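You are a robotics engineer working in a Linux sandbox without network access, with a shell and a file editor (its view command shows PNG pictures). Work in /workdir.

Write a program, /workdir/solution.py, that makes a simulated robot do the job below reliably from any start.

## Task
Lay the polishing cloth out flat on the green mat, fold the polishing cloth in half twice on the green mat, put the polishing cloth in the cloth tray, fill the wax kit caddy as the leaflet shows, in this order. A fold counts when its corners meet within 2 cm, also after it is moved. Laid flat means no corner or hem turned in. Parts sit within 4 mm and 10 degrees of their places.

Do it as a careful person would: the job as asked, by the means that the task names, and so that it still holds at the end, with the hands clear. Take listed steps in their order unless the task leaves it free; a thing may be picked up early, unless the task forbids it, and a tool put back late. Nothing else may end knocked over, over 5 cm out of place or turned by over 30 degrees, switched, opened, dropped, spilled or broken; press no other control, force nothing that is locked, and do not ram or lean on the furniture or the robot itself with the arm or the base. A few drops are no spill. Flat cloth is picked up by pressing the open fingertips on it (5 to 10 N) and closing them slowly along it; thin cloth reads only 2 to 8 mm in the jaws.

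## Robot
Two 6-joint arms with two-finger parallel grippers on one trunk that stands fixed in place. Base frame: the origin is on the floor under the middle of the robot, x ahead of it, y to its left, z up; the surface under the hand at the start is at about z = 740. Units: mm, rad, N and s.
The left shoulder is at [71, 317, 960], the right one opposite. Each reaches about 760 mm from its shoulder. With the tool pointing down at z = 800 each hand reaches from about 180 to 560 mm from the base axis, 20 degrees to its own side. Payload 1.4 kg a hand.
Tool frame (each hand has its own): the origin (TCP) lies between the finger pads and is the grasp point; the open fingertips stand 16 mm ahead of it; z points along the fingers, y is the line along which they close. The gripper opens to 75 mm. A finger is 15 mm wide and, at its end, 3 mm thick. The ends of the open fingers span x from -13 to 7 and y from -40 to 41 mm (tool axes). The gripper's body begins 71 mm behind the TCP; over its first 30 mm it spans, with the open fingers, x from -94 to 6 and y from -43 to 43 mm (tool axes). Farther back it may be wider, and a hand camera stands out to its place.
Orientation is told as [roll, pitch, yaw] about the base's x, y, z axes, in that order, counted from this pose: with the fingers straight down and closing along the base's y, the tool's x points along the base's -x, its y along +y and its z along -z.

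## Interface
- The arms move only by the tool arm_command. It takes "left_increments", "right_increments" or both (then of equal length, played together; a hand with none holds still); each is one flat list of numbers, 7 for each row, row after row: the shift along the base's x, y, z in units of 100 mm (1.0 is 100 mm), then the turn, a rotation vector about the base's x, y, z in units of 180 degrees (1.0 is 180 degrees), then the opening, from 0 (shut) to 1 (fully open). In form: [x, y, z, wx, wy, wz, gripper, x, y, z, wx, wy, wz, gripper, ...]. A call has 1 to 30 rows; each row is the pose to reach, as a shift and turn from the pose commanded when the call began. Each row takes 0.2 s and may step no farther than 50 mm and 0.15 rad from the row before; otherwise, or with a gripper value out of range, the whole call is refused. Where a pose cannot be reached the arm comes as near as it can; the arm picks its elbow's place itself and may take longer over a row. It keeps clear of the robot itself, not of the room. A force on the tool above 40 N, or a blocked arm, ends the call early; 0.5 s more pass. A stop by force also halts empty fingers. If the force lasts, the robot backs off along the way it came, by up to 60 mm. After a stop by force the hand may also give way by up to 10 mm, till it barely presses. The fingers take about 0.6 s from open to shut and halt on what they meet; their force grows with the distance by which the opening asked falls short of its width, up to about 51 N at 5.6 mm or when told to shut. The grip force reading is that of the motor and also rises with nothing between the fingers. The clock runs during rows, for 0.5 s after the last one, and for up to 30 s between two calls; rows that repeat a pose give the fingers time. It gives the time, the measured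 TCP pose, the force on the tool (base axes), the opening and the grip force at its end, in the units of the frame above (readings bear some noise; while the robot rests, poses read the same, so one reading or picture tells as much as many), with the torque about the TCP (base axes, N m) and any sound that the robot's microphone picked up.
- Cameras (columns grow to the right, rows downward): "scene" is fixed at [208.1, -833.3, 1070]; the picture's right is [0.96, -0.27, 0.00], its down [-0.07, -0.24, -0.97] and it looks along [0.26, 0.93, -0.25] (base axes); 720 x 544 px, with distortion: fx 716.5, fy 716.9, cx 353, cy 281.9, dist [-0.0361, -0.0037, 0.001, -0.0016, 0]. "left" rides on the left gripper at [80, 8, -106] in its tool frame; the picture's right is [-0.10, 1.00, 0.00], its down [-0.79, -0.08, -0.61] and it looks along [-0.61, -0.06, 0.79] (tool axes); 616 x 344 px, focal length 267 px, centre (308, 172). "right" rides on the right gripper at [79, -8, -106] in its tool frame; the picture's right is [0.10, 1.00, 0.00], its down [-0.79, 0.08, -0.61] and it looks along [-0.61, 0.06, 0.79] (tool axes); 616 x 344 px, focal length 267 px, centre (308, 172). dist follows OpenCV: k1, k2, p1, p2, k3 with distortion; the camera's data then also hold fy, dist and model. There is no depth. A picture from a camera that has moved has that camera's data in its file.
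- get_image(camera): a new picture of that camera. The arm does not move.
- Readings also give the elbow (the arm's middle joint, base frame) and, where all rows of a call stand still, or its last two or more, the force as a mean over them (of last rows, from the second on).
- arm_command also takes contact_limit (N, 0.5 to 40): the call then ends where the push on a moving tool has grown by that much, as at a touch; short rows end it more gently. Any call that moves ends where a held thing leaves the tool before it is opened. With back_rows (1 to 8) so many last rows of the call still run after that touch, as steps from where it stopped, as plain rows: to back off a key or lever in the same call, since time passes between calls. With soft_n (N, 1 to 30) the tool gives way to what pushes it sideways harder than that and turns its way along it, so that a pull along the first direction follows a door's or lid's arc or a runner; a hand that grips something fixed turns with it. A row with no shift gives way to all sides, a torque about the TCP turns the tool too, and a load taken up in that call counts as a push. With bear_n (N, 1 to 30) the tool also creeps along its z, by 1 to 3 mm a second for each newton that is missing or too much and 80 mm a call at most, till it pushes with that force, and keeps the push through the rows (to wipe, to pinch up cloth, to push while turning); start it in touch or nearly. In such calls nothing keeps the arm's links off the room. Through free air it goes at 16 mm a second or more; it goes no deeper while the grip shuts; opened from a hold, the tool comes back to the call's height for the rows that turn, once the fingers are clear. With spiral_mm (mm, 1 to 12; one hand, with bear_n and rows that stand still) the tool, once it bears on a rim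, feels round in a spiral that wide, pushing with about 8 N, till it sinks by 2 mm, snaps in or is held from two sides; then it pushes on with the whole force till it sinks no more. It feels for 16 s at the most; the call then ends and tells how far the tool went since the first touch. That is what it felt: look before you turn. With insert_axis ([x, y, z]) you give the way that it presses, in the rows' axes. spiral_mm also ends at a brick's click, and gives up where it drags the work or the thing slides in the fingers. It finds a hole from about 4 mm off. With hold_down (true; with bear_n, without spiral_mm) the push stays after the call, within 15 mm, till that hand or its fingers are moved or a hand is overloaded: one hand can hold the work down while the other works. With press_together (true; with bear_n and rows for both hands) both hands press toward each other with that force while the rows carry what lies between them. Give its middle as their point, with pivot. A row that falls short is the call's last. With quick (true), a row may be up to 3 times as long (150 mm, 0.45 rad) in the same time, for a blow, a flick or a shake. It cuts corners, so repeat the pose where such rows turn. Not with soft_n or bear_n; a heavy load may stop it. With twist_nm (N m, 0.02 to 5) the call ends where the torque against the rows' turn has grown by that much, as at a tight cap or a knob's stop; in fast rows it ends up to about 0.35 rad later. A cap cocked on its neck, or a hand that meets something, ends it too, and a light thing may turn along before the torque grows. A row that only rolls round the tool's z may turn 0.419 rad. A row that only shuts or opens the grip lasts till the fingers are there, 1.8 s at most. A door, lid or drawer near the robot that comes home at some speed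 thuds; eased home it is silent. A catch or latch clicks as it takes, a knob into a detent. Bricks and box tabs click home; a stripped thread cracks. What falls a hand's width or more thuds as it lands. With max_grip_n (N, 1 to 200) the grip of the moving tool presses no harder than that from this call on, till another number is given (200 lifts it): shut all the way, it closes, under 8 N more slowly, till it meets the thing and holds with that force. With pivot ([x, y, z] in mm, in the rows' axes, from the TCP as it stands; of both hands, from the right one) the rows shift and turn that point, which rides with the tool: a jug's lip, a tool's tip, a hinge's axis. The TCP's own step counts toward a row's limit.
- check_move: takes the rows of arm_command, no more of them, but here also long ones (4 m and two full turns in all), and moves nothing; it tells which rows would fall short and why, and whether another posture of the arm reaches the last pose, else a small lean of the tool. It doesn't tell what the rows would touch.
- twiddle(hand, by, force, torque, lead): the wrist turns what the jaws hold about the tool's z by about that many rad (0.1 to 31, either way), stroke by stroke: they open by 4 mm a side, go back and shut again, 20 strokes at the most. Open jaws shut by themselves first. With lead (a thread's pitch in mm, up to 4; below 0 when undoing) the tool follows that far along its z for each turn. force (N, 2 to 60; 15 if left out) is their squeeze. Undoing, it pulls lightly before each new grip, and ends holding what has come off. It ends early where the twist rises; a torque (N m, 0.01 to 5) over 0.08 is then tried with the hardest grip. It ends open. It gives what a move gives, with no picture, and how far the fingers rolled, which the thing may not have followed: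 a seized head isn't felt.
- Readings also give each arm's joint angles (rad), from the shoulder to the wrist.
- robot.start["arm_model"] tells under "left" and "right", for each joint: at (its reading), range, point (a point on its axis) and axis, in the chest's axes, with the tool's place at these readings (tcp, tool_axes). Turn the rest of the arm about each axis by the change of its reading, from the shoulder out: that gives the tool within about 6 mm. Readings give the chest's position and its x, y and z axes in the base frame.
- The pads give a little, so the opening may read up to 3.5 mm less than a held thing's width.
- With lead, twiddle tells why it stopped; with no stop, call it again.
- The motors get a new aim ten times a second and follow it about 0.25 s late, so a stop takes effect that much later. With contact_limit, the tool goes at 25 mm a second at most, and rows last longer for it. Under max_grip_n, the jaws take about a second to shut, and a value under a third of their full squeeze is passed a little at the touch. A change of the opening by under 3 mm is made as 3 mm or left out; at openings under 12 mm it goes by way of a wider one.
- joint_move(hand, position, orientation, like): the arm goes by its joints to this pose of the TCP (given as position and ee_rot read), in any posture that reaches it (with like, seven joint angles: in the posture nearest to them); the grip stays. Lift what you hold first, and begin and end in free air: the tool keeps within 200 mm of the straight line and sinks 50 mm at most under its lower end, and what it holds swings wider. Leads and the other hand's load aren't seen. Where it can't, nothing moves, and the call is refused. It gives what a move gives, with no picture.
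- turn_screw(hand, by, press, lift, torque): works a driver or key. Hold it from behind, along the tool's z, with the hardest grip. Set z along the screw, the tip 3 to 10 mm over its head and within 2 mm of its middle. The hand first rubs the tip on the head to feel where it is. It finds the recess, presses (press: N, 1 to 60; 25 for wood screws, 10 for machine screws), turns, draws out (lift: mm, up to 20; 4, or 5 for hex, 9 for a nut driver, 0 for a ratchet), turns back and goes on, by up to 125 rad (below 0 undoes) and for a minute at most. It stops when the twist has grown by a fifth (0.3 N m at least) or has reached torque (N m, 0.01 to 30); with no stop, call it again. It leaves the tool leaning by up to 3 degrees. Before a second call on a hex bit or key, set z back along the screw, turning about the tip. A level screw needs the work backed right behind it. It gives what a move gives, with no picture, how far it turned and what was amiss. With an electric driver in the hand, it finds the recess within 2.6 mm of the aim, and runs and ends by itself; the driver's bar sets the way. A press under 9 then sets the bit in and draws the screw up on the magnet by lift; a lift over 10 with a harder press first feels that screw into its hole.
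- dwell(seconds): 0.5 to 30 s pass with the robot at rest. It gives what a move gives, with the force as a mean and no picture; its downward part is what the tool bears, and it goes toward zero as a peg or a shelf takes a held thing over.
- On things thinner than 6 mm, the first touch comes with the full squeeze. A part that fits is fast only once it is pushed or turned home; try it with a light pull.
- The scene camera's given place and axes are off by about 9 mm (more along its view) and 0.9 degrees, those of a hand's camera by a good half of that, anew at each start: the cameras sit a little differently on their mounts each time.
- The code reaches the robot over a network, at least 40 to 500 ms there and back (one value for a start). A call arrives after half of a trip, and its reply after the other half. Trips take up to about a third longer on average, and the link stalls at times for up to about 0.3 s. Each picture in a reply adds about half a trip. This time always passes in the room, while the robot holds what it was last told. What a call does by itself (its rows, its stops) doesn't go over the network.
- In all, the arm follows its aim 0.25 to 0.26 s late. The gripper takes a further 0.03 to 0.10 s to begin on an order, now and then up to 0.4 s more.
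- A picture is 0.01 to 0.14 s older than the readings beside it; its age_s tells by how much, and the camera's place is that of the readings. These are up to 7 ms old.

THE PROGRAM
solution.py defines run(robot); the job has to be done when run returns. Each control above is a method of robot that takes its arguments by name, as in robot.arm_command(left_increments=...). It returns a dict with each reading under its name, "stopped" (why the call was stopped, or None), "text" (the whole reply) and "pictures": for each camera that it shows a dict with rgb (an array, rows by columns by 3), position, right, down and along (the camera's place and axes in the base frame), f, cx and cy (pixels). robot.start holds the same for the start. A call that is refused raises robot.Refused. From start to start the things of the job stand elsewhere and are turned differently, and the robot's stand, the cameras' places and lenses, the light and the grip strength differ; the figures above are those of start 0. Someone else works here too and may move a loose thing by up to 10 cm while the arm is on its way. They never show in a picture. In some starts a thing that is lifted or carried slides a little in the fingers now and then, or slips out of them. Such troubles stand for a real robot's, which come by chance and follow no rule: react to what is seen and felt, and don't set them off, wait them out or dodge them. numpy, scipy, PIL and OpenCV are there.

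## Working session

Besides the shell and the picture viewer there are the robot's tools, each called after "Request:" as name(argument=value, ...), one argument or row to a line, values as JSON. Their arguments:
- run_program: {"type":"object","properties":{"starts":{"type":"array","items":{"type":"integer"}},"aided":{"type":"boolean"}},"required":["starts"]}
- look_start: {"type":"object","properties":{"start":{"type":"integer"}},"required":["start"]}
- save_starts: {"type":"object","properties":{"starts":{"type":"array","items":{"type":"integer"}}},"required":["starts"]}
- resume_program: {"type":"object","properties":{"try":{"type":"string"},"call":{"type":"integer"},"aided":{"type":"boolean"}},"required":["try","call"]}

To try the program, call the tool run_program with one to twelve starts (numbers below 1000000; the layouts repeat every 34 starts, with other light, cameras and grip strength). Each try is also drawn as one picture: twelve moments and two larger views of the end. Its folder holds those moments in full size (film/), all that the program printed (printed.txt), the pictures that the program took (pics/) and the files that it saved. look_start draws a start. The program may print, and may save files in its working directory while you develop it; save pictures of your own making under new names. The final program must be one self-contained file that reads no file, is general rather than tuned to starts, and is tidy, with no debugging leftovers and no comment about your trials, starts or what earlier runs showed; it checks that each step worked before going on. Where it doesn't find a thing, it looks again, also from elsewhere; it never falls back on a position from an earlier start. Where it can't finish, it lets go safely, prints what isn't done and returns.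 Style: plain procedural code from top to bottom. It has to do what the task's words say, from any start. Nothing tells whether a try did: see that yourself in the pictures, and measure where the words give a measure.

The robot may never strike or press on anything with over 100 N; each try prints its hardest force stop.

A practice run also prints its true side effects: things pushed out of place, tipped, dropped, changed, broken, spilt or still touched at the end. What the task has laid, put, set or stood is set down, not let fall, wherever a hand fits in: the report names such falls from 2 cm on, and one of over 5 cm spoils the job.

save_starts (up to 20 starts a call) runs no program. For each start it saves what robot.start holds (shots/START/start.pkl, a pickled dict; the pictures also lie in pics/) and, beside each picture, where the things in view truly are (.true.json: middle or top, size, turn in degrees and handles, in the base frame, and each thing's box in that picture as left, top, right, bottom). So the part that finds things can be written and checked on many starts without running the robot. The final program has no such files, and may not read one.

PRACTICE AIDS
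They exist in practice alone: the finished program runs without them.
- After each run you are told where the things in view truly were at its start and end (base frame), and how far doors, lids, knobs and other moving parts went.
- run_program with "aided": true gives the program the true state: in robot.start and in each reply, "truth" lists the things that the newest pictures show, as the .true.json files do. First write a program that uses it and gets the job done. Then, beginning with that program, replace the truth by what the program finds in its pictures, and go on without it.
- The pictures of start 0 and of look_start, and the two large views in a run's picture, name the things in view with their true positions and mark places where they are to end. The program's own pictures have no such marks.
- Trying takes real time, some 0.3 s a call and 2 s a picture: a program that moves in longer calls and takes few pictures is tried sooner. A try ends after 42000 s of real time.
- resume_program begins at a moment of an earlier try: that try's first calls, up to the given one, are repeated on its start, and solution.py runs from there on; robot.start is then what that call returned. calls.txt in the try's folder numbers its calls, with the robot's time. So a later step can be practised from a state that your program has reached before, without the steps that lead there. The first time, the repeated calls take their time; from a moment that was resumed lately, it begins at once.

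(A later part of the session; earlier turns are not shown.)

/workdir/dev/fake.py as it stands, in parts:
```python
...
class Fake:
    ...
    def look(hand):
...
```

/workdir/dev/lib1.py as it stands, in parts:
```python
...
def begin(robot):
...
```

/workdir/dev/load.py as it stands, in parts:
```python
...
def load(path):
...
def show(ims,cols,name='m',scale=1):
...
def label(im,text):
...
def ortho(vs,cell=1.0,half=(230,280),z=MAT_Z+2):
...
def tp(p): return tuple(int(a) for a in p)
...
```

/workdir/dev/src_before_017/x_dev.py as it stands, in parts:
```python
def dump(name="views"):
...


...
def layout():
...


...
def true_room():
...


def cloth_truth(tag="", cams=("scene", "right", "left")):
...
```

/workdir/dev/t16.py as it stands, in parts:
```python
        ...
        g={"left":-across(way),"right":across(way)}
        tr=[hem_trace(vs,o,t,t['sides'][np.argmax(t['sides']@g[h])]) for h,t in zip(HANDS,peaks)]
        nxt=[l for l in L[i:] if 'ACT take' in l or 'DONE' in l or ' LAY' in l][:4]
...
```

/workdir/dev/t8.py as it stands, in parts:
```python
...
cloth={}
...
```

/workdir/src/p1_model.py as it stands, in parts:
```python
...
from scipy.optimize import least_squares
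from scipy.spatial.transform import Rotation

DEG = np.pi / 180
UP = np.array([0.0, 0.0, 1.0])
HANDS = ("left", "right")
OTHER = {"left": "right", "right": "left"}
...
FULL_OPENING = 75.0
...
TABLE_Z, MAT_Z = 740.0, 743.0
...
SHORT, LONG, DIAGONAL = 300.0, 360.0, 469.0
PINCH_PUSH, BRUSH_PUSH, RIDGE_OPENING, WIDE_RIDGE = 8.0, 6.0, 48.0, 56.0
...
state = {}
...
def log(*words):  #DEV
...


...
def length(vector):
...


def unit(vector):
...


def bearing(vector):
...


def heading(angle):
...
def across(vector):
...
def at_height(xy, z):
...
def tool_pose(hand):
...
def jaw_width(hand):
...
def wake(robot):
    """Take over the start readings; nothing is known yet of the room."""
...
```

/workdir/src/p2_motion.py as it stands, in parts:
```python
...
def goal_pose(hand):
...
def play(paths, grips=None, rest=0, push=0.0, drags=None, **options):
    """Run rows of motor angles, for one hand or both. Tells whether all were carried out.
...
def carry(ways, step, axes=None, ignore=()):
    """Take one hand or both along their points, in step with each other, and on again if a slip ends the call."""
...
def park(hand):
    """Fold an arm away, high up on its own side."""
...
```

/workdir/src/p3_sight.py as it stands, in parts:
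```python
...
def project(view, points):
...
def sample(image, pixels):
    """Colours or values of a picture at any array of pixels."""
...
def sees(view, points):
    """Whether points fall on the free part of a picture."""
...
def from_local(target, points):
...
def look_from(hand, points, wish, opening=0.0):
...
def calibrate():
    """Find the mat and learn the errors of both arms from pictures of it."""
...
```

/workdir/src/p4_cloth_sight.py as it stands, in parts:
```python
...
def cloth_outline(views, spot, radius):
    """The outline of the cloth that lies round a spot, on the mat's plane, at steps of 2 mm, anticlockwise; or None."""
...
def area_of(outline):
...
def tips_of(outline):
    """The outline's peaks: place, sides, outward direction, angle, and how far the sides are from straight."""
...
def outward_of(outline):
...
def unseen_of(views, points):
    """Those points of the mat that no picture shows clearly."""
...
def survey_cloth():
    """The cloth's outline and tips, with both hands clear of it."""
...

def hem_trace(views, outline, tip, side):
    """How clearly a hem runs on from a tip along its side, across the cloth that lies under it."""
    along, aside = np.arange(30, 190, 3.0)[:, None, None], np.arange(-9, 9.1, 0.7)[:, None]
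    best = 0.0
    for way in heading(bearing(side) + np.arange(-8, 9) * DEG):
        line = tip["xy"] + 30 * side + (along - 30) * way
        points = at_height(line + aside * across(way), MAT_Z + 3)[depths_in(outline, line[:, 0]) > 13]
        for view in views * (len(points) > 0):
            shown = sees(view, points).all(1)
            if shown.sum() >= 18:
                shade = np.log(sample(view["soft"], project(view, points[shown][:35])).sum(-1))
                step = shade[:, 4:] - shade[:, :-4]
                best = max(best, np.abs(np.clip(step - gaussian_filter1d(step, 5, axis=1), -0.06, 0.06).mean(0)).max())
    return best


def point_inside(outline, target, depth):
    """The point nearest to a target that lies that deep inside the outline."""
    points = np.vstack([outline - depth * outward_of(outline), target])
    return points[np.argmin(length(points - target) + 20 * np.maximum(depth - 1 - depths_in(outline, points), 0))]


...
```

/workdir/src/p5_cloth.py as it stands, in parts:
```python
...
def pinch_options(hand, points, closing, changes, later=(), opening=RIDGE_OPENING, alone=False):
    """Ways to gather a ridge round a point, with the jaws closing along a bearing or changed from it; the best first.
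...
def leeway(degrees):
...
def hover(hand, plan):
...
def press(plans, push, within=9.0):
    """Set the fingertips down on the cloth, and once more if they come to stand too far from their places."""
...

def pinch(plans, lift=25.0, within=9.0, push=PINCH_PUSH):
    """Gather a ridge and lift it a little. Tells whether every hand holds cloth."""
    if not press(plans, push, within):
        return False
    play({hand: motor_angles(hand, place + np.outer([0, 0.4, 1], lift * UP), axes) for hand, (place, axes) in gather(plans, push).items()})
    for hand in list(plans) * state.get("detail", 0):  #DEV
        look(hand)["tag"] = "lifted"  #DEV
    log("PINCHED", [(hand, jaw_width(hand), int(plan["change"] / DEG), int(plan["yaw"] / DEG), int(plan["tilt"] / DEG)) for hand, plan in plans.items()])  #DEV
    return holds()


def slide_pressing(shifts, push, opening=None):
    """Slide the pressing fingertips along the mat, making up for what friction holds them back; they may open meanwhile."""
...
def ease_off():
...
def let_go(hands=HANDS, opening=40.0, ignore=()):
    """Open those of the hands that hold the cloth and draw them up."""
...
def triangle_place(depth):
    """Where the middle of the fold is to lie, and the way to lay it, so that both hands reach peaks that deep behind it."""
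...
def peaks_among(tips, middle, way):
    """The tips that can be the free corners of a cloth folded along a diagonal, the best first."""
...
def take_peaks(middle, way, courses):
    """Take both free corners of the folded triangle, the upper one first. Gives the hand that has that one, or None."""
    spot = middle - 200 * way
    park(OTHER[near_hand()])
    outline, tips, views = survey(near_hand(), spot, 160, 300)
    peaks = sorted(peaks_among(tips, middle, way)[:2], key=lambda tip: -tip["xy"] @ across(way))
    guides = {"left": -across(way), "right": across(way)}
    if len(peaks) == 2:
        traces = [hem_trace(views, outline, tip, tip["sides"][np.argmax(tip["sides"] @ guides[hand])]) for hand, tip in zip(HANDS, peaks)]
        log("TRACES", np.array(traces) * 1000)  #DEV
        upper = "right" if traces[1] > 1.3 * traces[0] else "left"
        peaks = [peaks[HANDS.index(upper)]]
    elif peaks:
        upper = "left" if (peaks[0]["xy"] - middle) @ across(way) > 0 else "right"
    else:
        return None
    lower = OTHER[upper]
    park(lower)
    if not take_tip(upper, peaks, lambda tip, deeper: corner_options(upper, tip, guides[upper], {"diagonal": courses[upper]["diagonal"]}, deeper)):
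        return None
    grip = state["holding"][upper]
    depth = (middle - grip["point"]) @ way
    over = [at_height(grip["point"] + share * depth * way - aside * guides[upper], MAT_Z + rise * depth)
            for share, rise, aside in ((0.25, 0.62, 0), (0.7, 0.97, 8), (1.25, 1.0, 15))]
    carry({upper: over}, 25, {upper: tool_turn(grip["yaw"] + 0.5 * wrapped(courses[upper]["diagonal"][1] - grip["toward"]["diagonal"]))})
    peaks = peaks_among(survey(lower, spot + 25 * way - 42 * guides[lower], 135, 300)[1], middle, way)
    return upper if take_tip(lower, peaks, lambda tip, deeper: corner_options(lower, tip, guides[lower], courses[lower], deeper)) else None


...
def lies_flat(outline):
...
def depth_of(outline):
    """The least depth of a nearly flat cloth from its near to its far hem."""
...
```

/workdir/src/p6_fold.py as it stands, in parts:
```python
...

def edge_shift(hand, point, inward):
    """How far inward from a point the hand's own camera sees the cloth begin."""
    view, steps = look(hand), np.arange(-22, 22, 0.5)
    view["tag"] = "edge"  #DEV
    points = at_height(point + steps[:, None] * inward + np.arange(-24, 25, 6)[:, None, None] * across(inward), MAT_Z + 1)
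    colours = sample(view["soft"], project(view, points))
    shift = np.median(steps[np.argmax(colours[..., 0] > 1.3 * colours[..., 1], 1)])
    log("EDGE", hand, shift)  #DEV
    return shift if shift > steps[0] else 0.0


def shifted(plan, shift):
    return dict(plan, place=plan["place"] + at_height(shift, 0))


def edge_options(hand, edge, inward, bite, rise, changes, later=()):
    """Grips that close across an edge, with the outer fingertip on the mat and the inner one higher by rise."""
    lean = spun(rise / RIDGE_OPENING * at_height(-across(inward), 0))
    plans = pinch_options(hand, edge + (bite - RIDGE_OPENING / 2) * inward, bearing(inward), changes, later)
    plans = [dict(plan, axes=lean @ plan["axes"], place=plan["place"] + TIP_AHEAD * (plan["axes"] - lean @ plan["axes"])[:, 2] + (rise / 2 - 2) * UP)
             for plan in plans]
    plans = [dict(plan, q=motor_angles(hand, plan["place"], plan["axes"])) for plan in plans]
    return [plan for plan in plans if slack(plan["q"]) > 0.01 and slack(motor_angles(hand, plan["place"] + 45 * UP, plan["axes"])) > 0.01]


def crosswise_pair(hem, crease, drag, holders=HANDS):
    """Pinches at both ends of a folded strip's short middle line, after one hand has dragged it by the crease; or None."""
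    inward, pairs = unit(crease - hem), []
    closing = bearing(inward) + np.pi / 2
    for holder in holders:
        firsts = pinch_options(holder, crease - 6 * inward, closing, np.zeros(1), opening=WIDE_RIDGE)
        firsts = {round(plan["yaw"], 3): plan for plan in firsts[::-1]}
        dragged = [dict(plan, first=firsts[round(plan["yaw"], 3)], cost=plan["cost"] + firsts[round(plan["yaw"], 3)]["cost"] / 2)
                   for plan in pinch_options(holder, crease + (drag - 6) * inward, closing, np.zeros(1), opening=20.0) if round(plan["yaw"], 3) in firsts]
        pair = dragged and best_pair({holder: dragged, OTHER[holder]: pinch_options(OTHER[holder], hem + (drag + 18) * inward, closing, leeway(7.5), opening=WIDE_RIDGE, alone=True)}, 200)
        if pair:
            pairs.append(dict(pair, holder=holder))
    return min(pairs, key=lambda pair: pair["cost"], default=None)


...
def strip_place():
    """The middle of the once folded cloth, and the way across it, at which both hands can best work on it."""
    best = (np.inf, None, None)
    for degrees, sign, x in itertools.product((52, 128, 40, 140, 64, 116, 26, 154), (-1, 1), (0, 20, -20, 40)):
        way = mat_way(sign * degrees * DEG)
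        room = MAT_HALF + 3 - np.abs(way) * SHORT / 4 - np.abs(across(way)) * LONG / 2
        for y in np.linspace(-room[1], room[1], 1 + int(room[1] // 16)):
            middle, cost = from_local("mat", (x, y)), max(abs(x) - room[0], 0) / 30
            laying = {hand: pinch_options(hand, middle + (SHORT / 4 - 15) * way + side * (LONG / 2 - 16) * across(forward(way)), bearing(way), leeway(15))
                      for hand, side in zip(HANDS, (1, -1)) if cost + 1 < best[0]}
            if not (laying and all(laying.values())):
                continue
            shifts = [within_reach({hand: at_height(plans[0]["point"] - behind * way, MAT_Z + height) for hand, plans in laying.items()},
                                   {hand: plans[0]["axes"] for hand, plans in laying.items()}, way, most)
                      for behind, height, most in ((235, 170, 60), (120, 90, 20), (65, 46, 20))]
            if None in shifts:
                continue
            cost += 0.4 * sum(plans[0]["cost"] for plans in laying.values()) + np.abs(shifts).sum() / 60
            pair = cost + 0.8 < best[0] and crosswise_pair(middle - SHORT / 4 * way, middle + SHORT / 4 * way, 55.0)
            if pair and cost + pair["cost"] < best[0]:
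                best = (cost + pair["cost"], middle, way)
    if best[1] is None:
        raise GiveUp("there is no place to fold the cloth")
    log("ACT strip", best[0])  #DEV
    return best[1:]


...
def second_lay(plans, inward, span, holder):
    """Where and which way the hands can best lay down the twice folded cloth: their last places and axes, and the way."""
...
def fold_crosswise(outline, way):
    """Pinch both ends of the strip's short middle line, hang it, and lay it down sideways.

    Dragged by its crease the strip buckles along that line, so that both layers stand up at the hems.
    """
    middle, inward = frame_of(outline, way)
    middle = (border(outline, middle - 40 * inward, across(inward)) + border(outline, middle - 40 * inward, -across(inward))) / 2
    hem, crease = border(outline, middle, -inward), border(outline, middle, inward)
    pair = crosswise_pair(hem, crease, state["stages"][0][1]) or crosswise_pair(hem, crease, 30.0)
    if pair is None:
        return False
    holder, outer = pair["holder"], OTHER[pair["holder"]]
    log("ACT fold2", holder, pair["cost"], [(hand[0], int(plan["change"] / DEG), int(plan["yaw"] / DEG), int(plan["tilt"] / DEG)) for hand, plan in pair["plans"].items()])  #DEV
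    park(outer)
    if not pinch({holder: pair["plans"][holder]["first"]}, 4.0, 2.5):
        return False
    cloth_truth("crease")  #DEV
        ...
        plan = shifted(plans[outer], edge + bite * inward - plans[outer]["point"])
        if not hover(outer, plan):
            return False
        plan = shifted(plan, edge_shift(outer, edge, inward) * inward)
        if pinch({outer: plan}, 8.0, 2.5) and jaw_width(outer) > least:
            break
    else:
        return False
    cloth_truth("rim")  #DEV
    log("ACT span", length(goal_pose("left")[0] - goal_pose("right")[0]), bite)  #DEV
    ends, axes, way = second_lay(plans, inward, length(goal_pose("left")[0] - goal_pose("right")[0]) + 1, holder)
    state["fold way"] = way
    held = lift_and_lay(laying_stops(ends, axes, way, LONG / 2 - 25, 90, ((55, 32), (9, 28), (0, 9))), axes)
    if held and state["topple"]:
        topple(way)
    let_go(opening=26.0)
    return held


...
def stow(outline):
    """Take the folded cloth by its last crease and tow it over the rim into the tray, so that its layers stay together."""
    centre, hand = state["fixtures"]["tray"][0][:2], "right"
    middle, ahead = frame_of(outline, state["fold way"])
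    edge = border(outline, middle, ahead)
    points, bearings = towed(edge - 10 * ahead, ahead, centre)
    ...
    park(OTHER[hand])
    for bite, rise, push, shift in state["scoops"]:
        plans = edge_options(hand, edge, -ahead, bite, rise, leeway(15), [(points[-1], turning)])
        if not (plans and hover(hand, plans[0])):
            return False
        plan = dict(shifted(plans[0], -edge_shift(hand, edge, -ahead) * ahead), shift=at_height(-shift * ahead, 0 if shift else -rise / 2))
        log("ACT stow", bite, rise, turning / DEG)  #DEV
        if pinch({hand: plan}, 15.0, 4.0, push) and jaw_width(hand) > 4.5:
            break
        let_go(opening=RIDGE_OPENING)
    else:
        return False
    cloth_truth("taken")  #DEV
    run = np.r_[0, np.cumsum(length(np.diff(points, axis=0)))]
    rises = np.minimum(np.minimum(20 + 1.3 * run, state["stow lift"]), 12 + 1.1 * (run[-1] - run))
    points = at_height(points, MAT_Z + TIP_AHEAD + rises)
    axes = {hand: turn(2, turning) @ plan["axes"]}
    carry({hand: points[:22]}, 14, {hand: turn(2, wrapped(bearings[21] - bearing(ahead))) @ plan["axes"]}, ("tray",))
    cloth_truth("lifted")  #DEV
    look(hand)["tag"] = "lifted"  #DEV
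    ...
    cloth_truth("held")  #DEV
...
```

```bash
cd /workdir/dev; cat load.py | head -60; time python3 t16.py 2>&1 | cut -c1-150
```

```text
import sys,os,pickle,glob,time; sys.path.insert(0,'/workdir'); os.chdir('/tmp')
import solution as S
from solution import *
np.set_printoptions(precision=1,suppress=True,linewidth=200)
def load(path):
    d=pickle.load(open(path if path.startswith('/') else '/workdir/runs/'+path+'/views.pkl','rb'))
    state.clear(); state.update(d); state['pictures']=d['views']; state['t0']=time.time()
    for v in d['views']: v['soft']=cv2.GaussianBlur(v['rgb'].astype(np.float32),(0,0),0.8)+4
    for v in d['views']:
        if 'free' not in v:
            v['free']=free_pixels(v['hand'],v['opening'])
            if 'other' in v:
                px=table_grid((0,0),v['free'].shape[::-1],1)
                v['free'][behind_arm(v['place'],v['place']+rays(v,px),OTHER[v['hand']],v['other'])]=0
    return d['views']
def show(ims,cols,name='m',scale=1):
    ims=[np.ascontiguousarray(i if i.ndim==3 else np.dstack([i]*3)).astype(np.uint8) for i in ims]
    H=max(i.shape[0] for i in ims); W=max(i.shape[1] for i in ims)
    ims=[np.pad(i,((0,H-i.shape[0]),(0,W-i.shape[1]),(0,0))) for i in ims]
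    ims+=[ims[0]*0]*(-len(ims)%cols)
    im=np.vstack([np.hstack(ims[k:k+cols]) for k in range(0,len(ims),cols)])
    if scale!=1: im=cv2.resize(im,None,fx=scale,fy=scale,interpolation=cv2.INTER_AREA if scale<1 else cv2.INTER_CUBIC)
    cv2.imwrite(f'/workdir/view/{name}.png',im[:,:,::-1])
def label(im,text):
    im=np.ascontiguousarray(im.astype(np.uint8)); cv2.putText(im,str(text),(3,14),0,0.5,(0,0,0),3); cv2.putText(im,str(text),(3,14),0,0.5,(255,255,0),1); return im
def ortho(vs,cell=1.0,half=(230,280),z=MAT_Z+2):
    vs=vs if isinstance(vs,list) else [vs]
    m=errors_of('mat')
    x,y=np.meshgrid(np.arange(half[0],-half[0],-cell),np.arange(half[1],-half[1],-cell),indexing='ij')
    P=at_height(np.stack([x+m[0],y+m[1]],-1),z)
    im=np.zeros(x.shape+(3,),np.uint8)
    for v in vs[::-1]:
        ok=sees(v,P); im[ok]=sample(v['rgb'],np.clip(project(v,P),-9,9999))[ok]
    def pix(xy): 
        xy=np.asarray(xy)[...,:2]; return np.stack([(half[1]-(xy[...,1]-m[1]))/cell,(half[0]-(xy[...,0]-m[0]))/cell],-1).round().astype(np.int32)
    return im,pix
def tp(p): return tuple(int(a) for a in p)
def mat_offset(run):
    import json,re
    s=int(run.split('start')[1].split('/')[0])%34
    T={0:(440,100),1:(490,-200),2:(340,150),3:(440,150),4:(390,-100),5:(390,100),6:(340,0),7:(440,150),8:(490,-100),9:(440,0),10:(440,50),11:(390,100),12:(440,-150),13:(390,150),14:(490,-100),15:(340,100),16:(340,100),17:(440,0),18:(390,0),19:(440,100),20:(490,-100),21:(490,-100),22:(440,250),23:(390,0),24:(440,150),25:(440,150),26:(440,-50),27:(490,0),28:(440,-150),29:(490,-100),30:(490,-100),31:(390,0),32:(390,-100),33:(390,-100)}
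    c=np.array(T[s],float)
    return lambda xy: from_local('mat',np.asarray(xy,float)[...,:2]-c)
019_start0 3  [23.3 10.5] [21.5 11.8] ['left', 'right', 'X', 'left']
019_start1 3  [44.2  7.1] [48.   5.2] ['left', 'right', 'X', 'left']
019_start11 4  [18.  10.4] [0.  8.1] ['left', 'right', 'right', 'X']
019_start13 3  [54.4 13.1] [53.7 10.9] ['left', 'right', 'X', 'left']
019_start17 3  [30.4  8.2] [43.1  9.3] ['left', 'right', 'X', 'left']
019_start22 5  [ 8.8 35.6] [ 6.7 37. ] ['right', 'left', 'left', 'X']
019_start4 3  [20.5  9.3] [25.9  8.7] ['left', 'right', 'X', 'left']
019_start6 4  [10.9 23.2] [11.4 38.5] ['right', 'left', 'X', 'right']
019_start9 5  [ 9.9 25.5] [ 8.5 34.7] ['right', 'left', 'X', 'right']
020_start0 5  [34.7 10.1] [48.5  8.9] ['left', 'right', 'X', 'left']
020_start11 3  [17.7 11.7] [12.6  8.1] ['left', 'right', 'X', 'left']
020_start13 3  [44.1 11.3] [42.8  0. ] ['left', 'right', 'X', 'left']
020_start17 3  [37.3 10.6] [40.2 10.4] ['left', 'right', 'X', 'left']
020_start22 3  [ 7.  20.3] [ 7.5 19.7] ['right', 'left', 'X', 'right']
020_start4 3  [51.3 23.3] [51.   6.7] ['left', 'right', 'X', 'left']
020_start8 9  [12.4 31.6] [ 8.9 31.5] ['right', 'left', 'X', 'right']
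020_start9 10  [ 7.5 15.7] [11.4 11.4] ['right', 'right', 'left', 'X']
021_start0 3  [35.3 11.6] [39.5  7.5] ['left', 'right', 'X', 'left']
021_start1 3  [39.4  9.3] [0.  7.5] ['left', 'right', 'X', 'left']
021_start11 3  [39.9  7. ] [0.  6.8] ['left', 'X', 'left', 'X']
021_start17 4  [46.5 11.1] [43.6 10.3] ['left', 'right', 'X', 'left']
021_start2 10  [15.4 19. ] [10.5 15.7] ['left', 'X']
021_start22 4  [ 6.3 15.6] [ 7.7 19.8] ['right', 'left', 'X', 'right']
021_start26 6  [53.  11.1] [51.1 10.6] ['left', 'right', 'X', 'left']
021_start4 9  [ 4.5 56.8] [0. 6.] ['right', 'X']
021_start5 3  [47.8 11.5] [50.1  9.9] ['left', 'right', 'X', 'left']
021_start8 3  [44.6  8.1] [47.   7.2] ['left', 'right', 'X', 'left']
real	0m27.178s
user	0m23.159s
sys	0m3.351s
```

```bash
cd /workdir/dev; cat > t17.py <<'E'
from load import *
import re
ims=[]
for run,k in (('019_start11',4),('021_start1',3),('021_start11',3),('021_start4',9),('020_start9',10),('021_start2',10)):
    L=open('/workdir/runs/'+run+'/log.txt').read().splitlines()
    V=load(run)
    sv=[l for l in L if ' SURVEY %d '%k in l][-1]
    spot=from_local('mat',np.array(re.search(r'\[([^\]]*)\]',sv).group(1).split(),float))
    vs=[V[n-1] for n in state['surveys'][k]]
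    o=cloth_outline(vs,spot,160)
    im,pix=ortho(vs,1.2,(220,250))
    g=im.astype(np.float32); im=np.clip((g-60)*1.5,0,255).astype(np.uint8)
    cv2.polylines(im,[pix(o)],True,(0,0,255),1)
    middle,way=S.triangle_place(230)
    tips=[t for t in tips_of(o) if length(t['xy']-spot)<160 and length(unseen_of(vs,o+5*outward_of(o))-t['xy']).min(initial=99)>25]
    peaks=sorted(peaks_among(tips,spot+200*way,way)[:2],key=lambda t:-t['xy']@across(way))
    g={"left":-across(way),"right":across(way)}
    for h,t in zip(HANDS,peaks):
        s=t['sides'][np.argmax(t['sides']@g[h])]
        cv2.line(im,tp(pix(t['xy'])),tp(pix(t['xy']+40*s)),(0,255,255),1); cv2.circle(im,tp(pix(t['xy']+190*s)),3,(0,255,255),1)
    ims.append(label(im,run+' %d'%len(vs)))
show(ims,3)
E
python3 t17.py
```

```text
(no output)
```

View /workdir/view/m.png

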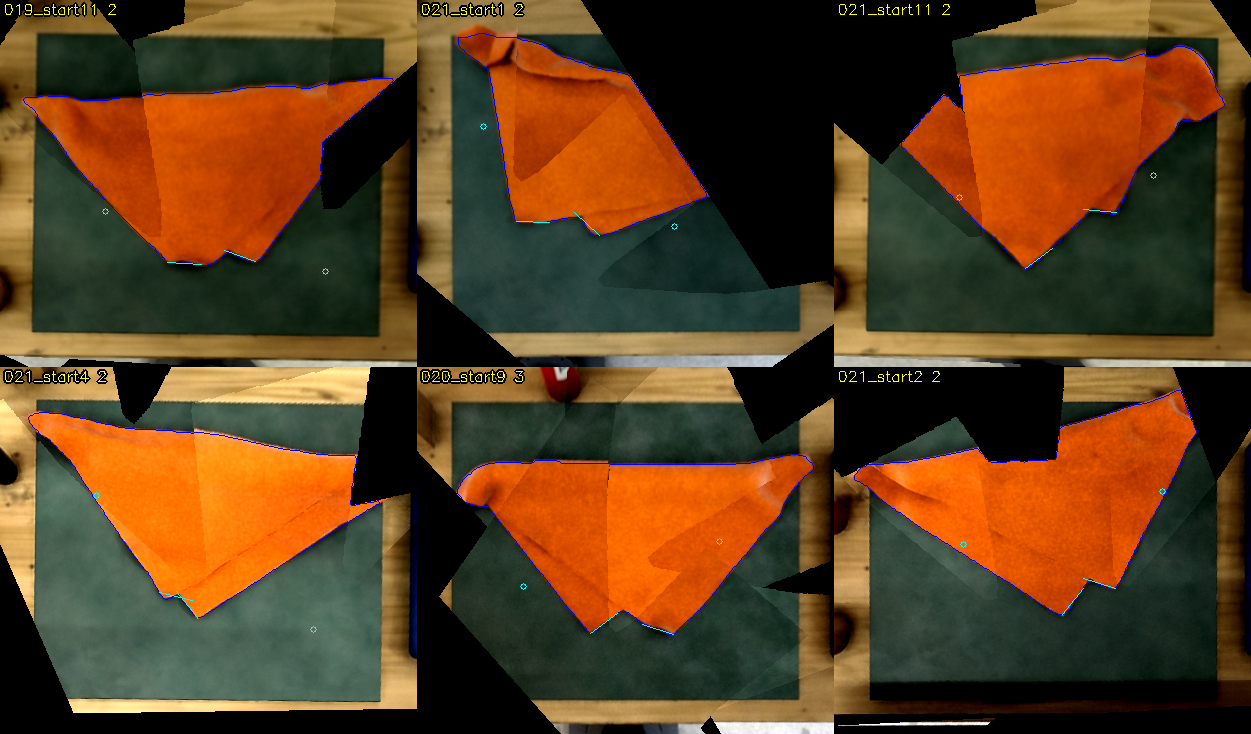

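```bash
cd /workdir; python3 - <<'E'
import re
p='src/p4_cloth_sight.py'; s=open(p).read()
a=s.index('def hem_trace'); b=s.index('def point_inside')
s=s[:a]+'''def hem_trace(views, outline, tip, guide):
    """How clearly the hem that leaves a corner toward guide runs on across cloth that lies under it."""
    index = np.argmin(length(outline - tip["xy"]))
    chords = unit(outline[(index + np.array([-40, 40])) % len(outline)] - outline[(index + np.array([-4, 4])) % len(outline)])
    side = across(chords[np.argmin(tip["sides"] @ guide)])
    along, aside = np.arange(20, 190, 3.0)[:, None, None], np.arange(-12, 12.1, 0.7)[:, None]
    nearest, best = cKDTree(outline), 0.0
    for way in heading(bearing(side * np.sign(side @ guide)) + np.arange(-12, 13) * DEG):
        points = at_height(tip["xy"] + along * way + aside * across(way), MAT_Z + 3)
        inside = nearest.query(points[..., :2])[0] > 5
        for view in views:
            colours = sample(view["soft"], np.clip(project(view, points), -9, 9999))
            usable = inside & sees(view, points) & (colours[..., 0] > 1.3 * colours[..., 1])
            usable = usable[:, 4:] & usable[:, :-4]
            shade = np.log(colours.sum(-1))
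            step = (shade[:, 4:] - shade[:, :-4]) * usable
            step -= gaussian_filter1d(step, 5, axis=1) / (gaussian_filter1d(1.0 * usable, 5, axis=1) + 1e-6)
            best = max(best, (np.abs((np.clip(step, -0.06, 0.06) * usable).sum(0)) / np.sqrt(np.maximum(usable.sum(0), 20))).max())
    return best


'''+s[b:]
open(p,'w').write(s)
p='src/p1_model.py'; s=open(p).read()
s=s.replace("from scipy.spatial.transform","from scipy.spatial import cKDTree\nfrom scipy.spatial.transform")
open(p,'w').write(s)
p='src/p5_cloth.py'; s=open(p).read()
s=s.replace('''hem_trace(views, outline, tip, tip["sides"][np.argmax(tip["sides"] @ guides[hand])])''','hem_trace(views, outline, tip, guides[hand])')
open(p,'w').write(s)
p='dev/t16.py'; s=open(p).read()
s=s.replace("hem_trace(vs,o,t,t['sides'][np.argmax(t['sides']@g[h])])","hem_trace(vs,o,t,g[h])")
open(p,'w').write(s)
E
dev/mk.sh dev/e17.py; cd dev; time python3 t16.py 2>&1 | cut -c1-150
```

```text
019_start0 3  [23.3 10.5] [106.6  58. ] ['left', 'right', 'X', 'left']
019_start1 3  [44.2  7.1] [209.   42.5] ['left', 'right', 'X', 'left']
019_start11 4  [18.  10.4] [48.8 46.5] ['left', 'right', 'right', 'X']
019_start13 3  [54.4 13.1] [370.8  67.4] ['left', 'right', 'X', 'left']
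019_start17 3  [30.4  8.2] [203.2  48.9] ['left', 'right', 'X', 'left']
019_start22 5  [ 8.8 35.6] [ 50.9 245.8] ['right', 'left', 'left', 'X']
019_start4 3  [20.5  9.3] [221.7  43.6] ['left', 'right', 'X', 'left']
019_start6 4  [10.9 23.2] [ 64.  242.9] ['right', 'left', 'X', 'right']
019_start9 5  [ 9.9 25.5] [ 59.1 245.9] ['right', 'left', 'X', 'right']
020_start0 5  [34.7 10.1] [294.8  57.8] ['left', 'right', 'X', 'left']
020_start11 3  [17.7 11.7] [73.9 48.5] ['left', 'right', 'X', 'left']
020_start13 3  [44.1 11.3] [267.4  63. ] ['left', 'right', 'X', 'left']
020_start17 3  [37.3 10.6] [256.   49.3] ['left', 'right', 'X', 'left']
020_start22 3  [ 7.  20.3] [ 43.3 113.2] ['right', 'left', 'X', 'right']
020_start4 3  [51.3 23.3] [173.5  56.5] ['left', 'right', 'X', 'left']
020_start8 9  [12.4 31.6] [ 50.4 172.5] ['right', 'left', 'X', 'right']
020_start9 10  [ 7.5 15.7] [ 49.  151.1] ['right', 'right', 'left', 'X']
021_start0 3  [35.3 11.6] [237.3  50. ] ['left', 'right', 'X', 'left']
021_start1 3  [39.4  9.3] [275.6  49.1] ['left', 'right', 'X', 'left']
021_start11 3  [39.9  7. ] [188.8  40.7] ['left', 'X', 'left', 'X']
021_start17 4  [46.5 11.1] [265.3  55.4] ['left', 'right', 'X', 'left']
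021_start2 10  [15.4 19. ] [ 67.9 198.3] ['left', 'X']
021_start22 4  [ 6.3 15.6] [ 54.  185.5] ['right', 'left', 'X', 'right']
021_start26 6  [53.  11.1] [309.5  57.4] ['left', 'right', 'X', 'left']
021_start4 9  [ 4.5 56.8] [136.7  46.1] ['right', 'X']
021_start5 3  [47.8 11.5] [241.8  69.7] ['left', 'right', 'X', 'left']
021_start8 3  [44.6  8.1] [293.1  48.2] ['left', 'right', 'X', 'left']
real	0m28.336s
user	0m24.750s
sys	0m3.776s
```

```bash
cd /workdir; python3 - <<'E'
p='src/p5_cloth.py'; s=open(p).read()
s=s.replace('''upper = "right" if traces[1] > 1.3 * traces[0] else "left"''','''upper = "right" if traces[1] > max(1.2 * traces[0], 0.08) else "left"''')
s=s.replace('''def pinch(plans, lift=25.0, within=9.0, push=PINCH_PUSH):
    """Gather a ridge and lift it a little. Tells whether every hand holds cloth."""
    if not press(plans, push, within):
        return False
    play(''','''def pinch(plans, lift=25.0, within=9.0, push=PINCH_PUSH):
    return press(plans, push, within) and pick_up(plans, lift, push)


def pick_up(plans, lift, push=PINCH_PUSH):
    """Gather a ridge between the pressing fingers and lift it a little. Tells whether every hand holds cloth."""
    play(''')
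open(p,'w').write(s)
p='src/p6_fold.py'; s=open(p).read()
a=s.index('def edge_shift'); b=s.index('def shifted')
s=s[:a]+'''def edge_shift(hand, point, inward):
    """How far inward from a point the hand's own camera sees the cloth begin."""
    view, steps = look(hand), np.arange(-30, 30, 0.5)
    view["tag"] = "edge"  #DEV
    points = at_height(point + steps[:, None] * inward + np.arange(-44, 45, 4)[:, None, None] * across(inward), MAT_Z + 1)
    colours, seen = sample(view["soft"], np.clip(project(view, points), -9, 9999)), sees(view, points)
    rows, first = np.arange(len(points)), np.argmax(seen & (colours[..., 0] > 1.3 * colours[..., 1]), 1)
    shifts = steps[first[(first > 5) & seen[rows, first - 5]]]
    log("EDGE", hand, shifts)  #DEV
    return np.median(shifts) if len(shifts) > 2 else 0.0


def press_at_edge(hand, plan, edge, inward, bite):
    """Press with the fingertips that far inside an edge, guided by the hand's camera. Gives the plan as corrected, or None."""
    corner = plan["axes"].T @ (at_height(plan["point"], MAT_Z + 2.5) - plan["place"])
    plan = shifted(plan, edge + bite * inward - plan["point"])
    if not hover(hand, plan):
        return None
    miss = -edge_shift(hand, edge, inward)
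    for share in (1.0, 0.8, 0.7):
        plan = shifted(plan, -share * miss * inward)
        if not press({hand: plan}, PINCH_PUSH, 99):
            return None
        place, axes = tool_pose(hand)
        miss = ((place + axes @ corner)[:2] - edge) @ inward - edge_shift(hand, edge, inward) - bite
        log("BITE", hand, miss + bite, "aside", ((place + axes @ corner)[:2] - edge) @ across(inward))  #DEV
        if abs(miss) < 1 + bite / 4:
            break
    return plan


'''+s[b:]
s=s.replace('''    return dict(plan, place=plan["place"] + at_height(shift, 0))''','''    return dict(plan, place=plan["place"] + at_height(shift, 0), point=plan["point"] + shift)''')
s=s.replace("hem + (drag + 18) * inward, closing, leeway(7.5)","hem + (drag + 12) * inward, closing, np.zeros(1)")
s=s.replace("middle + SHORT / 4 * way, 55.0)","middle + SHORT / 4 * way, state[\"stages\"][0][1] + 5.0)")
a=s.index('    pair = crosswise_pair(hem, crease, state["stages"]'); b=s.index('    cloth_truth("rim")')
s=s[:a]+'''    pair = crosswise_pair(hem, crease, state["stages"][0][1]) or crosswise_pair(hem, crease, 0.0)
    if pair is None:
        return False
    holder, outer = pair["holder"], OTHER[pair["holder"]]
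    log("ACT fold2", holder, pair["cost"], [(hand[0], int(plan["change"] / DEG), int(plan["yaw"] / DEG), int(plan["tilt"] / DEG), "camera in %.1f lean in %.1f" % (plan["axes"][:2, 0] @ inward, -plan["axes"][:2, 2] @ inward)) for hand, plan in pair["plans"].items()])  #DEV
    if state["back"]:
        park(holder)
        if press_at_edge(outer, pair["plans"][outer], hem, inward, 13.0):
            slide_pressing({outer: state["back"] * inward}, BRUSH_PUSH)
            ease_off()
        let_go()
        cloth_truth("pushed")  #DEV
    park(outer)
    plan = press_at_edge(holder, pair["plans"][holder]["first"], crease, -inward, 7.0)
    if not (plan and pick_up({holder: plan}, 4.0)):
        return False
    cloth_truth("crease")  #DEV
    for rise, drag, bite in state["stages"]:
        let_go([outer], WIDE_RIDGE)
        for drag in np.arange(drag, -1, -10):
            pair = crosswise_pair(hem, crease, drag, [holder])
            if pair:
                break
        else:
            return False
        log("ACT stage", rise, drag, bite)  #DEV
        plans = pair["plans"]
        carry({holder: [plans[holder]["place"] + rise * UP]}, 9, {holder: plans[holder]["axes"]})
        cloth_truth("dragged")  #DEV
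        edge = plans[holder]["point"] - np.sqrt((SHORT / 2 - 6) ** 2 - rise ** 2) * inward
        plan = press_at_edge(outer, plans[outer], edge, inward, bite)
        if plan and pick_up({outer: plan}, 22.0):
            log("LEFT BEHIND", edge_shift(outer, plan["point"] - bite * inward, inward))  #DEV
            break
    else:
        return False
'''+s[b:]
s=s.replace('''    log("ACT span", length(goal_pose("left")[0] - goal_pose("right")[0]), bite)  #DEV
    ends, axes, way = second_lay(plans, inward, length(goal_pose("left")[0] - goal_pose("right")[0]) + 1, holder)''','''    span = length((goal_pose("left")[0] - goal_pose("right")[0])[:2])
    log("ACT span", span, bite)  #DEV
    ends, axes, way = second_lay(plans, inward, span, holder)''')
a=s.index('    for bite, rise, push, shift in state["scoops"]:'); b=s.index('    cloth_truth("taken")')
s=s[:a]+'''    for bite, rise, push, shift in state["scoops"]:
        if rise:
            plans = edge_options(hand, edge, -ahead, bite, rise, leeway(15), [(points[-1], turning)])
            if not (plans and hover(hand, plans[0])):
                continue
            plan = dict(shifted(plans[0], -edge_shift(hand, edge, -ahead) * ahead), shift=at_height(-shift * ahead, 0 if shift else -rise / 2))
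            taken = pinch({hand: plan}, 15.0, 4.0, push) and jaw_width(hand) > 4.5
        else:
            plans = pinch_options(hand, edge - bite * ahead, bearing(ahead) + np.pi / 2, leeway(15), [(points[-1], turning)])
            plan = plans and press_at_edge(hand, plans[0], edge, -ahead, bite)
            taken = plan and pick_up({hand: plan}, 15.0)
        log("ACT stow", bite, rise, turning / DEG, bool(taken))  #DEV
        if taken:
            break
        let_go(opening=RIDGE_OPENING)
    else:
        return False
'''+s[b:]
open(p,'w').write(s)
E
cat > dev/e18.py <<'E'


STARTS = [0, 1, 2, 4, 5, 8, 9, 11, 13, 17, 24, 26]


def params(k):
    state.update({"pace": (2, 1)[k // 2 % 2], "finish": (((0, 42), (4, 26), (26, 3)), ((0, 57), (10, 39), (45, 4)))[k % 2], "spread": 12, "topple": k // 6,
                  "back": (0, 11, 0)[k % 3],
                  "stages": (((4, 0, 5.0), (4, 0, 8.0), (25, 40, 9.0)), ((4, 0, 7.0), (4, 0, 10.0), (25, 40, 10.0)), ((25, 45, 7.0), (25, 45, 10.0), (8, 60, 10.0)))[k % 3],
                  "scoops": (((8, 0, 8.0, 0), (12, 0, 8.0, 0)), ((30, 24, 5.0, 0), (8, 0, 8.0, 0)))[k % 4 == 3], "stow lift": 85})


def attempt(name, step, *arguments):
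    try:
        done = step(*arguments)
    except GiveUp as e:
        log("TROUBLE", e)
        done = False
    let_go()
    log("DONE", name, done)
    return done


def late(seconds):
    return time.time() - state["t0"] > seconds


def run(robot):
    wake(robot)
    try:
        calibrate()
        true_room()
        state["floor"] = 870
        params(STARTS.index(layout()))
        log("layout", layout(), "PARAMS", [state[key] for key in ("pace", "finish", "spread", "topple", "back", "stages", "scoops", "stow lift")])
        for n in range(4):
            state["detail"] = 0
            if attempt("chain", open_up, *survey_cloth()) or late(1500):
                break
        outline, tips = survey_cloth()
        for n in range(2):
            if lies_flat(outline) or area_of(outline) < 0.6 * LONG * SHORT or late(3000):
                break
            log("DEPTH", depth_of(outline))
            attempt("p", pull_taut, outline)
            outline, tips = survey_cloth()
        log("FLAT" if lies_flat(outline) else "NOT FLAT")
        if area_of(outline) > 0.8 * LONG * SHORT and not late(3300):
            place, way = strip_place()
            attempt("fold1", fold_lengthwise, outline, place, way)
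            outline, tips = survey_cloth()
            lies_flat(outline)
            if area_of(outline) > 0.65 * LONG * SHORT:
                return
            attempt("fold2", fold_crosswise, outline, way)
            outline, tips = survey_cloth()
            lies_flat(outline)
            if area_of(outline) > 0.36 * LONG * SHORT or "fold way" not in state or late(4300):
                return
            attempt("stow", stow, outline)
            spot = at_height(from_local("mat", (0, -355)), MAT_Z)
            look_from("right", spot + 130 * np.array([[1, 1, 0], [1, -1, 0], [-1, 1, 0], [-1, -1, 0]]), spot + (-30, 0, 300), FULL_OPENING)["tag"] = "tray"
            cloth_truth("end", ("right", "scene"))
    except Exception as e:
        import traceback
        log("GIVEUP", traceback.format_exc())
    finally:
        dump()
E
dev/mk.sh dev/e18.py; cat dev/t8.py; cat dev/fake.py
```

```text
# dry run of the cloth steps with an ideal cloth
from fake import *
import multiprocessing as mp, traceback
def poly(c):
    c=np.array(list(c)+[c[0]],float)
    if cv2.contourArea(c.astype(np.float32),True)<0: c=c[::-1]
    return np.vstack([np.linspace(a,b,int(length(b-a)/2),endpoint=False) for a,b in zip(c,c[1:])])
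def oblong(c,u,w,l): return poly([c+a*u*w/2+b*across(u)*l/2 for a,b in ((1,1),(1,-1),(-1,-1),(-1,1))])
cloth={}
def setup(lay,seed=0):
    fake_world(lay); params(int(os.environ['K']) if 'K' in os.environ else STARTS.index(lay) if lay in STARTS else 0); S.cloth_truth=lambda *a:None; lines=[]; S.log=lambda *w: lines.append(w)
    rng=np.random.default_rng(seed)
    S.cloth_outline=lambda v: cloth['o']; S.edge_shift=lambda *a:0.0
    S.hem_trace=lambda v,tip,side: 1.0+(tip['xy'][1]<cloth['o'].mean(0)[1])*float(os.environ.get('RIGHT',0))
    orig=S.__dict__.setdefault('_lift',S.lift_and_lay); ostops=S.__dict__.setdefault('_stops',S.laying_stops)
    def stops(ends,axes,way,hang,drag,*a,**k):
        cloth.update(way=way,hang=hang); return ostops(ends,axes,way,hang,drag,*a,**k)
    def lift(st,axes):
        r=orig(st,axes); way,hang=cloth['way'],cloth['hang']; n=across(way); m=np.mean([goal_pose(h)[0][:2] for h in axes],0); d=rng.normal(0,NOISE,2)
        if hang==425: cloth['o']=poly([m+30*way,m-280*way+70*n,m-435*way+d,m-300*way-70*n])
        elif hang==225: cloth['o']=poly([m+234*n,m-230*way+42*n+d,m-195*way+d,m-230*way-42*n+d,m-234*n])
        elif hang==215: cloth['o']=poly([m+234*n,m-214*way+94*n+d,m-140*way+d,m-214*way-94*n+d,m-234*n])
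        elif hang==128: cloth['o']=oblong(m-55*way,way,150,358)
        elif hang==155: cloth['o']=oblong(m-70*way,way,180,150)
        else: cloth['o']=oblong(m-125*way,way,270,358)
        return r
    S.laying_stops=stops; S.lift_and_lay=lift
    return lines
NOISE=float(os.environ.get('NOISE',0))
def fmt(lines):
    out=''
    for w in lines:
        if w[0].startswith(('ACT f','ACT l','ACT b','ACT s')): out+='\n    '+str([np.round(x,1).tolist() if isinstance(x,(float,np.ndarray)) else np.round(x).tolist() if isinstance(x,list) and not isinstance(x[0],tuple) else '' if isinstance(x,dict) else x for x in w])
        elif w[0]=='PINCHED' and os.environ.get('P'): out+=' P'+str([(h[0],c,y,t) for h,_,c,y,t in w[1]])
        elif w[0]=='LAY': out+=' LAY'
        elif w[0]=='SURVEY' and w[3]>1: out+=' V%d'%w[3]
        elif w[0]=='shifts' and np.any(w[1]): out+=' sh'+str(np.array(w[1]).astype(int).tolist())
        elif w[0]=='GAP' and w[1]<15: out+=' GAP%d'%w[1]
        elif w[0]=='BEYOND' and not out.endswith('BEYOND'): out+=' BEYOND'
    return out.replace("'",'').replace(', ',',')
def one(lay):
    lines=setup(lay,int(os.environ.get('SEED',0))+lay); m=errors_of('mat')[:2]; t=time.time(); res=[]
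    only=os.environ.get('ONLY','open,far,pull,again,fold1,fold2,stow').split(',')
    def attempt(name,f):
        if name not in only: return
        try: r=f()
        except GiveUp as e: r='FAIL %s'%e
        except Exception: r=traceback.format_exc()
        try: let_go()
        except GiveUp as e: r='FAIL2 %s'%e; state['holding'].clear()
        if r!=True: res.append((name,r))
        survey_cloth()
    cloth['o']=poly(from_local('mat',[[-90,0],[0,90],[80,10],[10,-100]]))
    attempt('open',lambda:open_up(*survey_cloth()))
    u=mat_way(0); c=from_local('mat',(np.clip(nearest_hem()+160,-20,28),0))
    attempt('far',lambda:pull_taut(oblong(c-20*u,u,258,358)) or m[0]>400)
    attempt('pull',lambda:pull_taut(oblong(c+45*u,u,208,358)))
    cloth['o']=oblong(c+20*u,u,258,358)
    attempt('again',lambda:lay_again(cloth['o'],tips_of(cloth['o'])))
    if 'fold1' in only:
        t0=time.time()
        try: place,way=strip_place()
        except GiveUp: return '%d %s NO PLACE'%(lay,m)
        res.append('plan %.0fs'%(time.time()-t0))
    attempt('fold1',lambda:fold_lengthwise(oblong(c,u,298,356),place,way))
    attempt('fold2',lambda:fold_crosswise(cloth['o'],way))
    attempt('stow',lambda:stow(cloth['o']))
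    return '%d %s %s sim %.0f cpu %.0f %s'%(lay,m,res,state['robot'].t,time.time()-t,fmt(lines))
if __name__=='__main__':
    with mp.Pool(2) as P:
        for r in P.imap(one,[int(a) for a in sys.argv[1:]]): print(r,flush=True)
# a kinematic stand-in for the robot: checks rows and lets plans be tried without the simulator
from load import *
class Refused(Exception): pass
class Fake:
    Refused=Refused
    def __init__(s,start):
        s.start=start; s.t=0; s.pose={h:chain(h,state['aim'][h])[2:] for h in HANDS}; s.w={h:75. for h in HANDS}; s.calls=0
    def reading(s):
        r={'stopped':None,'text':'','time_s':s.t}
        for h in HANDS:
            q=solve_chain(h,*s.pose[h]); sg=1 if h=='left' else -1
            assert not np.isnan(q).any()
            q=q-FRICTION_LAG*state['sense'][h]-yielding(h,state['goal'][h],state['push'][h])
            r[h+'_joint angles']=[-sg*q[0],q[1],0,q[2],q[3],sg*q[4]+np.pi/2,sg*q[5]]; r[h+'_grip_width']=max(s.w[h],float(os.environ.get('W',5))); r[h+'_force']=[0,0,0]
        return r
    def arm_command(s,**k):
        for h in HANDS:
            if h+'_increments' in k:
                rows=np.reshape(k[h+'_increments'],(-1,7)); assert len(rows)<=30
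                p0,R0=s.pose[h]; p,R=p0,R0
                for r in rows:
                    p2=p0+r[:3]*100; R2=spun(r[3:6]*np.pi)@R0
                    if length(p2-p)>50 or length(turn_between(R,R2))>0.15: raise Refused('step')
                    p,R=p2,R2
                s.pose[h]=(p,R); s.w[h]=rows[-1,6]*75; n=len(rows)
        s.t+=0.2*n+0.8; s.calls+=1
        return s.reading()
    def dwell(s,seconds): return s.reading()
    def get_image(s,camera): return {'pictures':{},'truth':[]}
def fake_world(lay,base='006_start3'):
    V=load(base)
    start=pickle.load(open(f'/workdir/shots/{lay}/start.pkl','rb'))
    start['truth']=[{'name':k,'centre':v} for k,v in LAYOUTS[lay].items() if k!='caddy yaw']
    state['holding']={}; state['pictures']=[]; state['push']={h:np.zeros(3) for h in HANDS}; state['layout']=lay
    errors_of('mat')[:]=[*(np.array(LAYOUTS[lay]['cloth tray'])+(0,355)),0]
    for h,sg in (('left',1),('right',-1)):
        state['goal'][h]=state['aim'][h]=np.array([sg*0.75,-0.15,1.65,1.35,0,0]); state['sense'][h]=np.zeros(6)
    state['robot']=Fake(start); state['reading']=state['robot'].reading(); state['parts']={}; state['fixtures']={}
    true_room(); state['floor']=870
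    def look(hand):
        v={"hand":hand,"rgb":V[0]['rgb'],"q":read_angles(hand),"sense":read_sense(hand),"opening":jaw_width(hand),"other":read_angles(OTHER[hand]),"f":V[0]['f'],"centre":V[0]['centre'],'number':0}
        place_view(v); state['pictures'].append(v); return v
    S.look=look; S.register_on_mat=lambda *a:True
```

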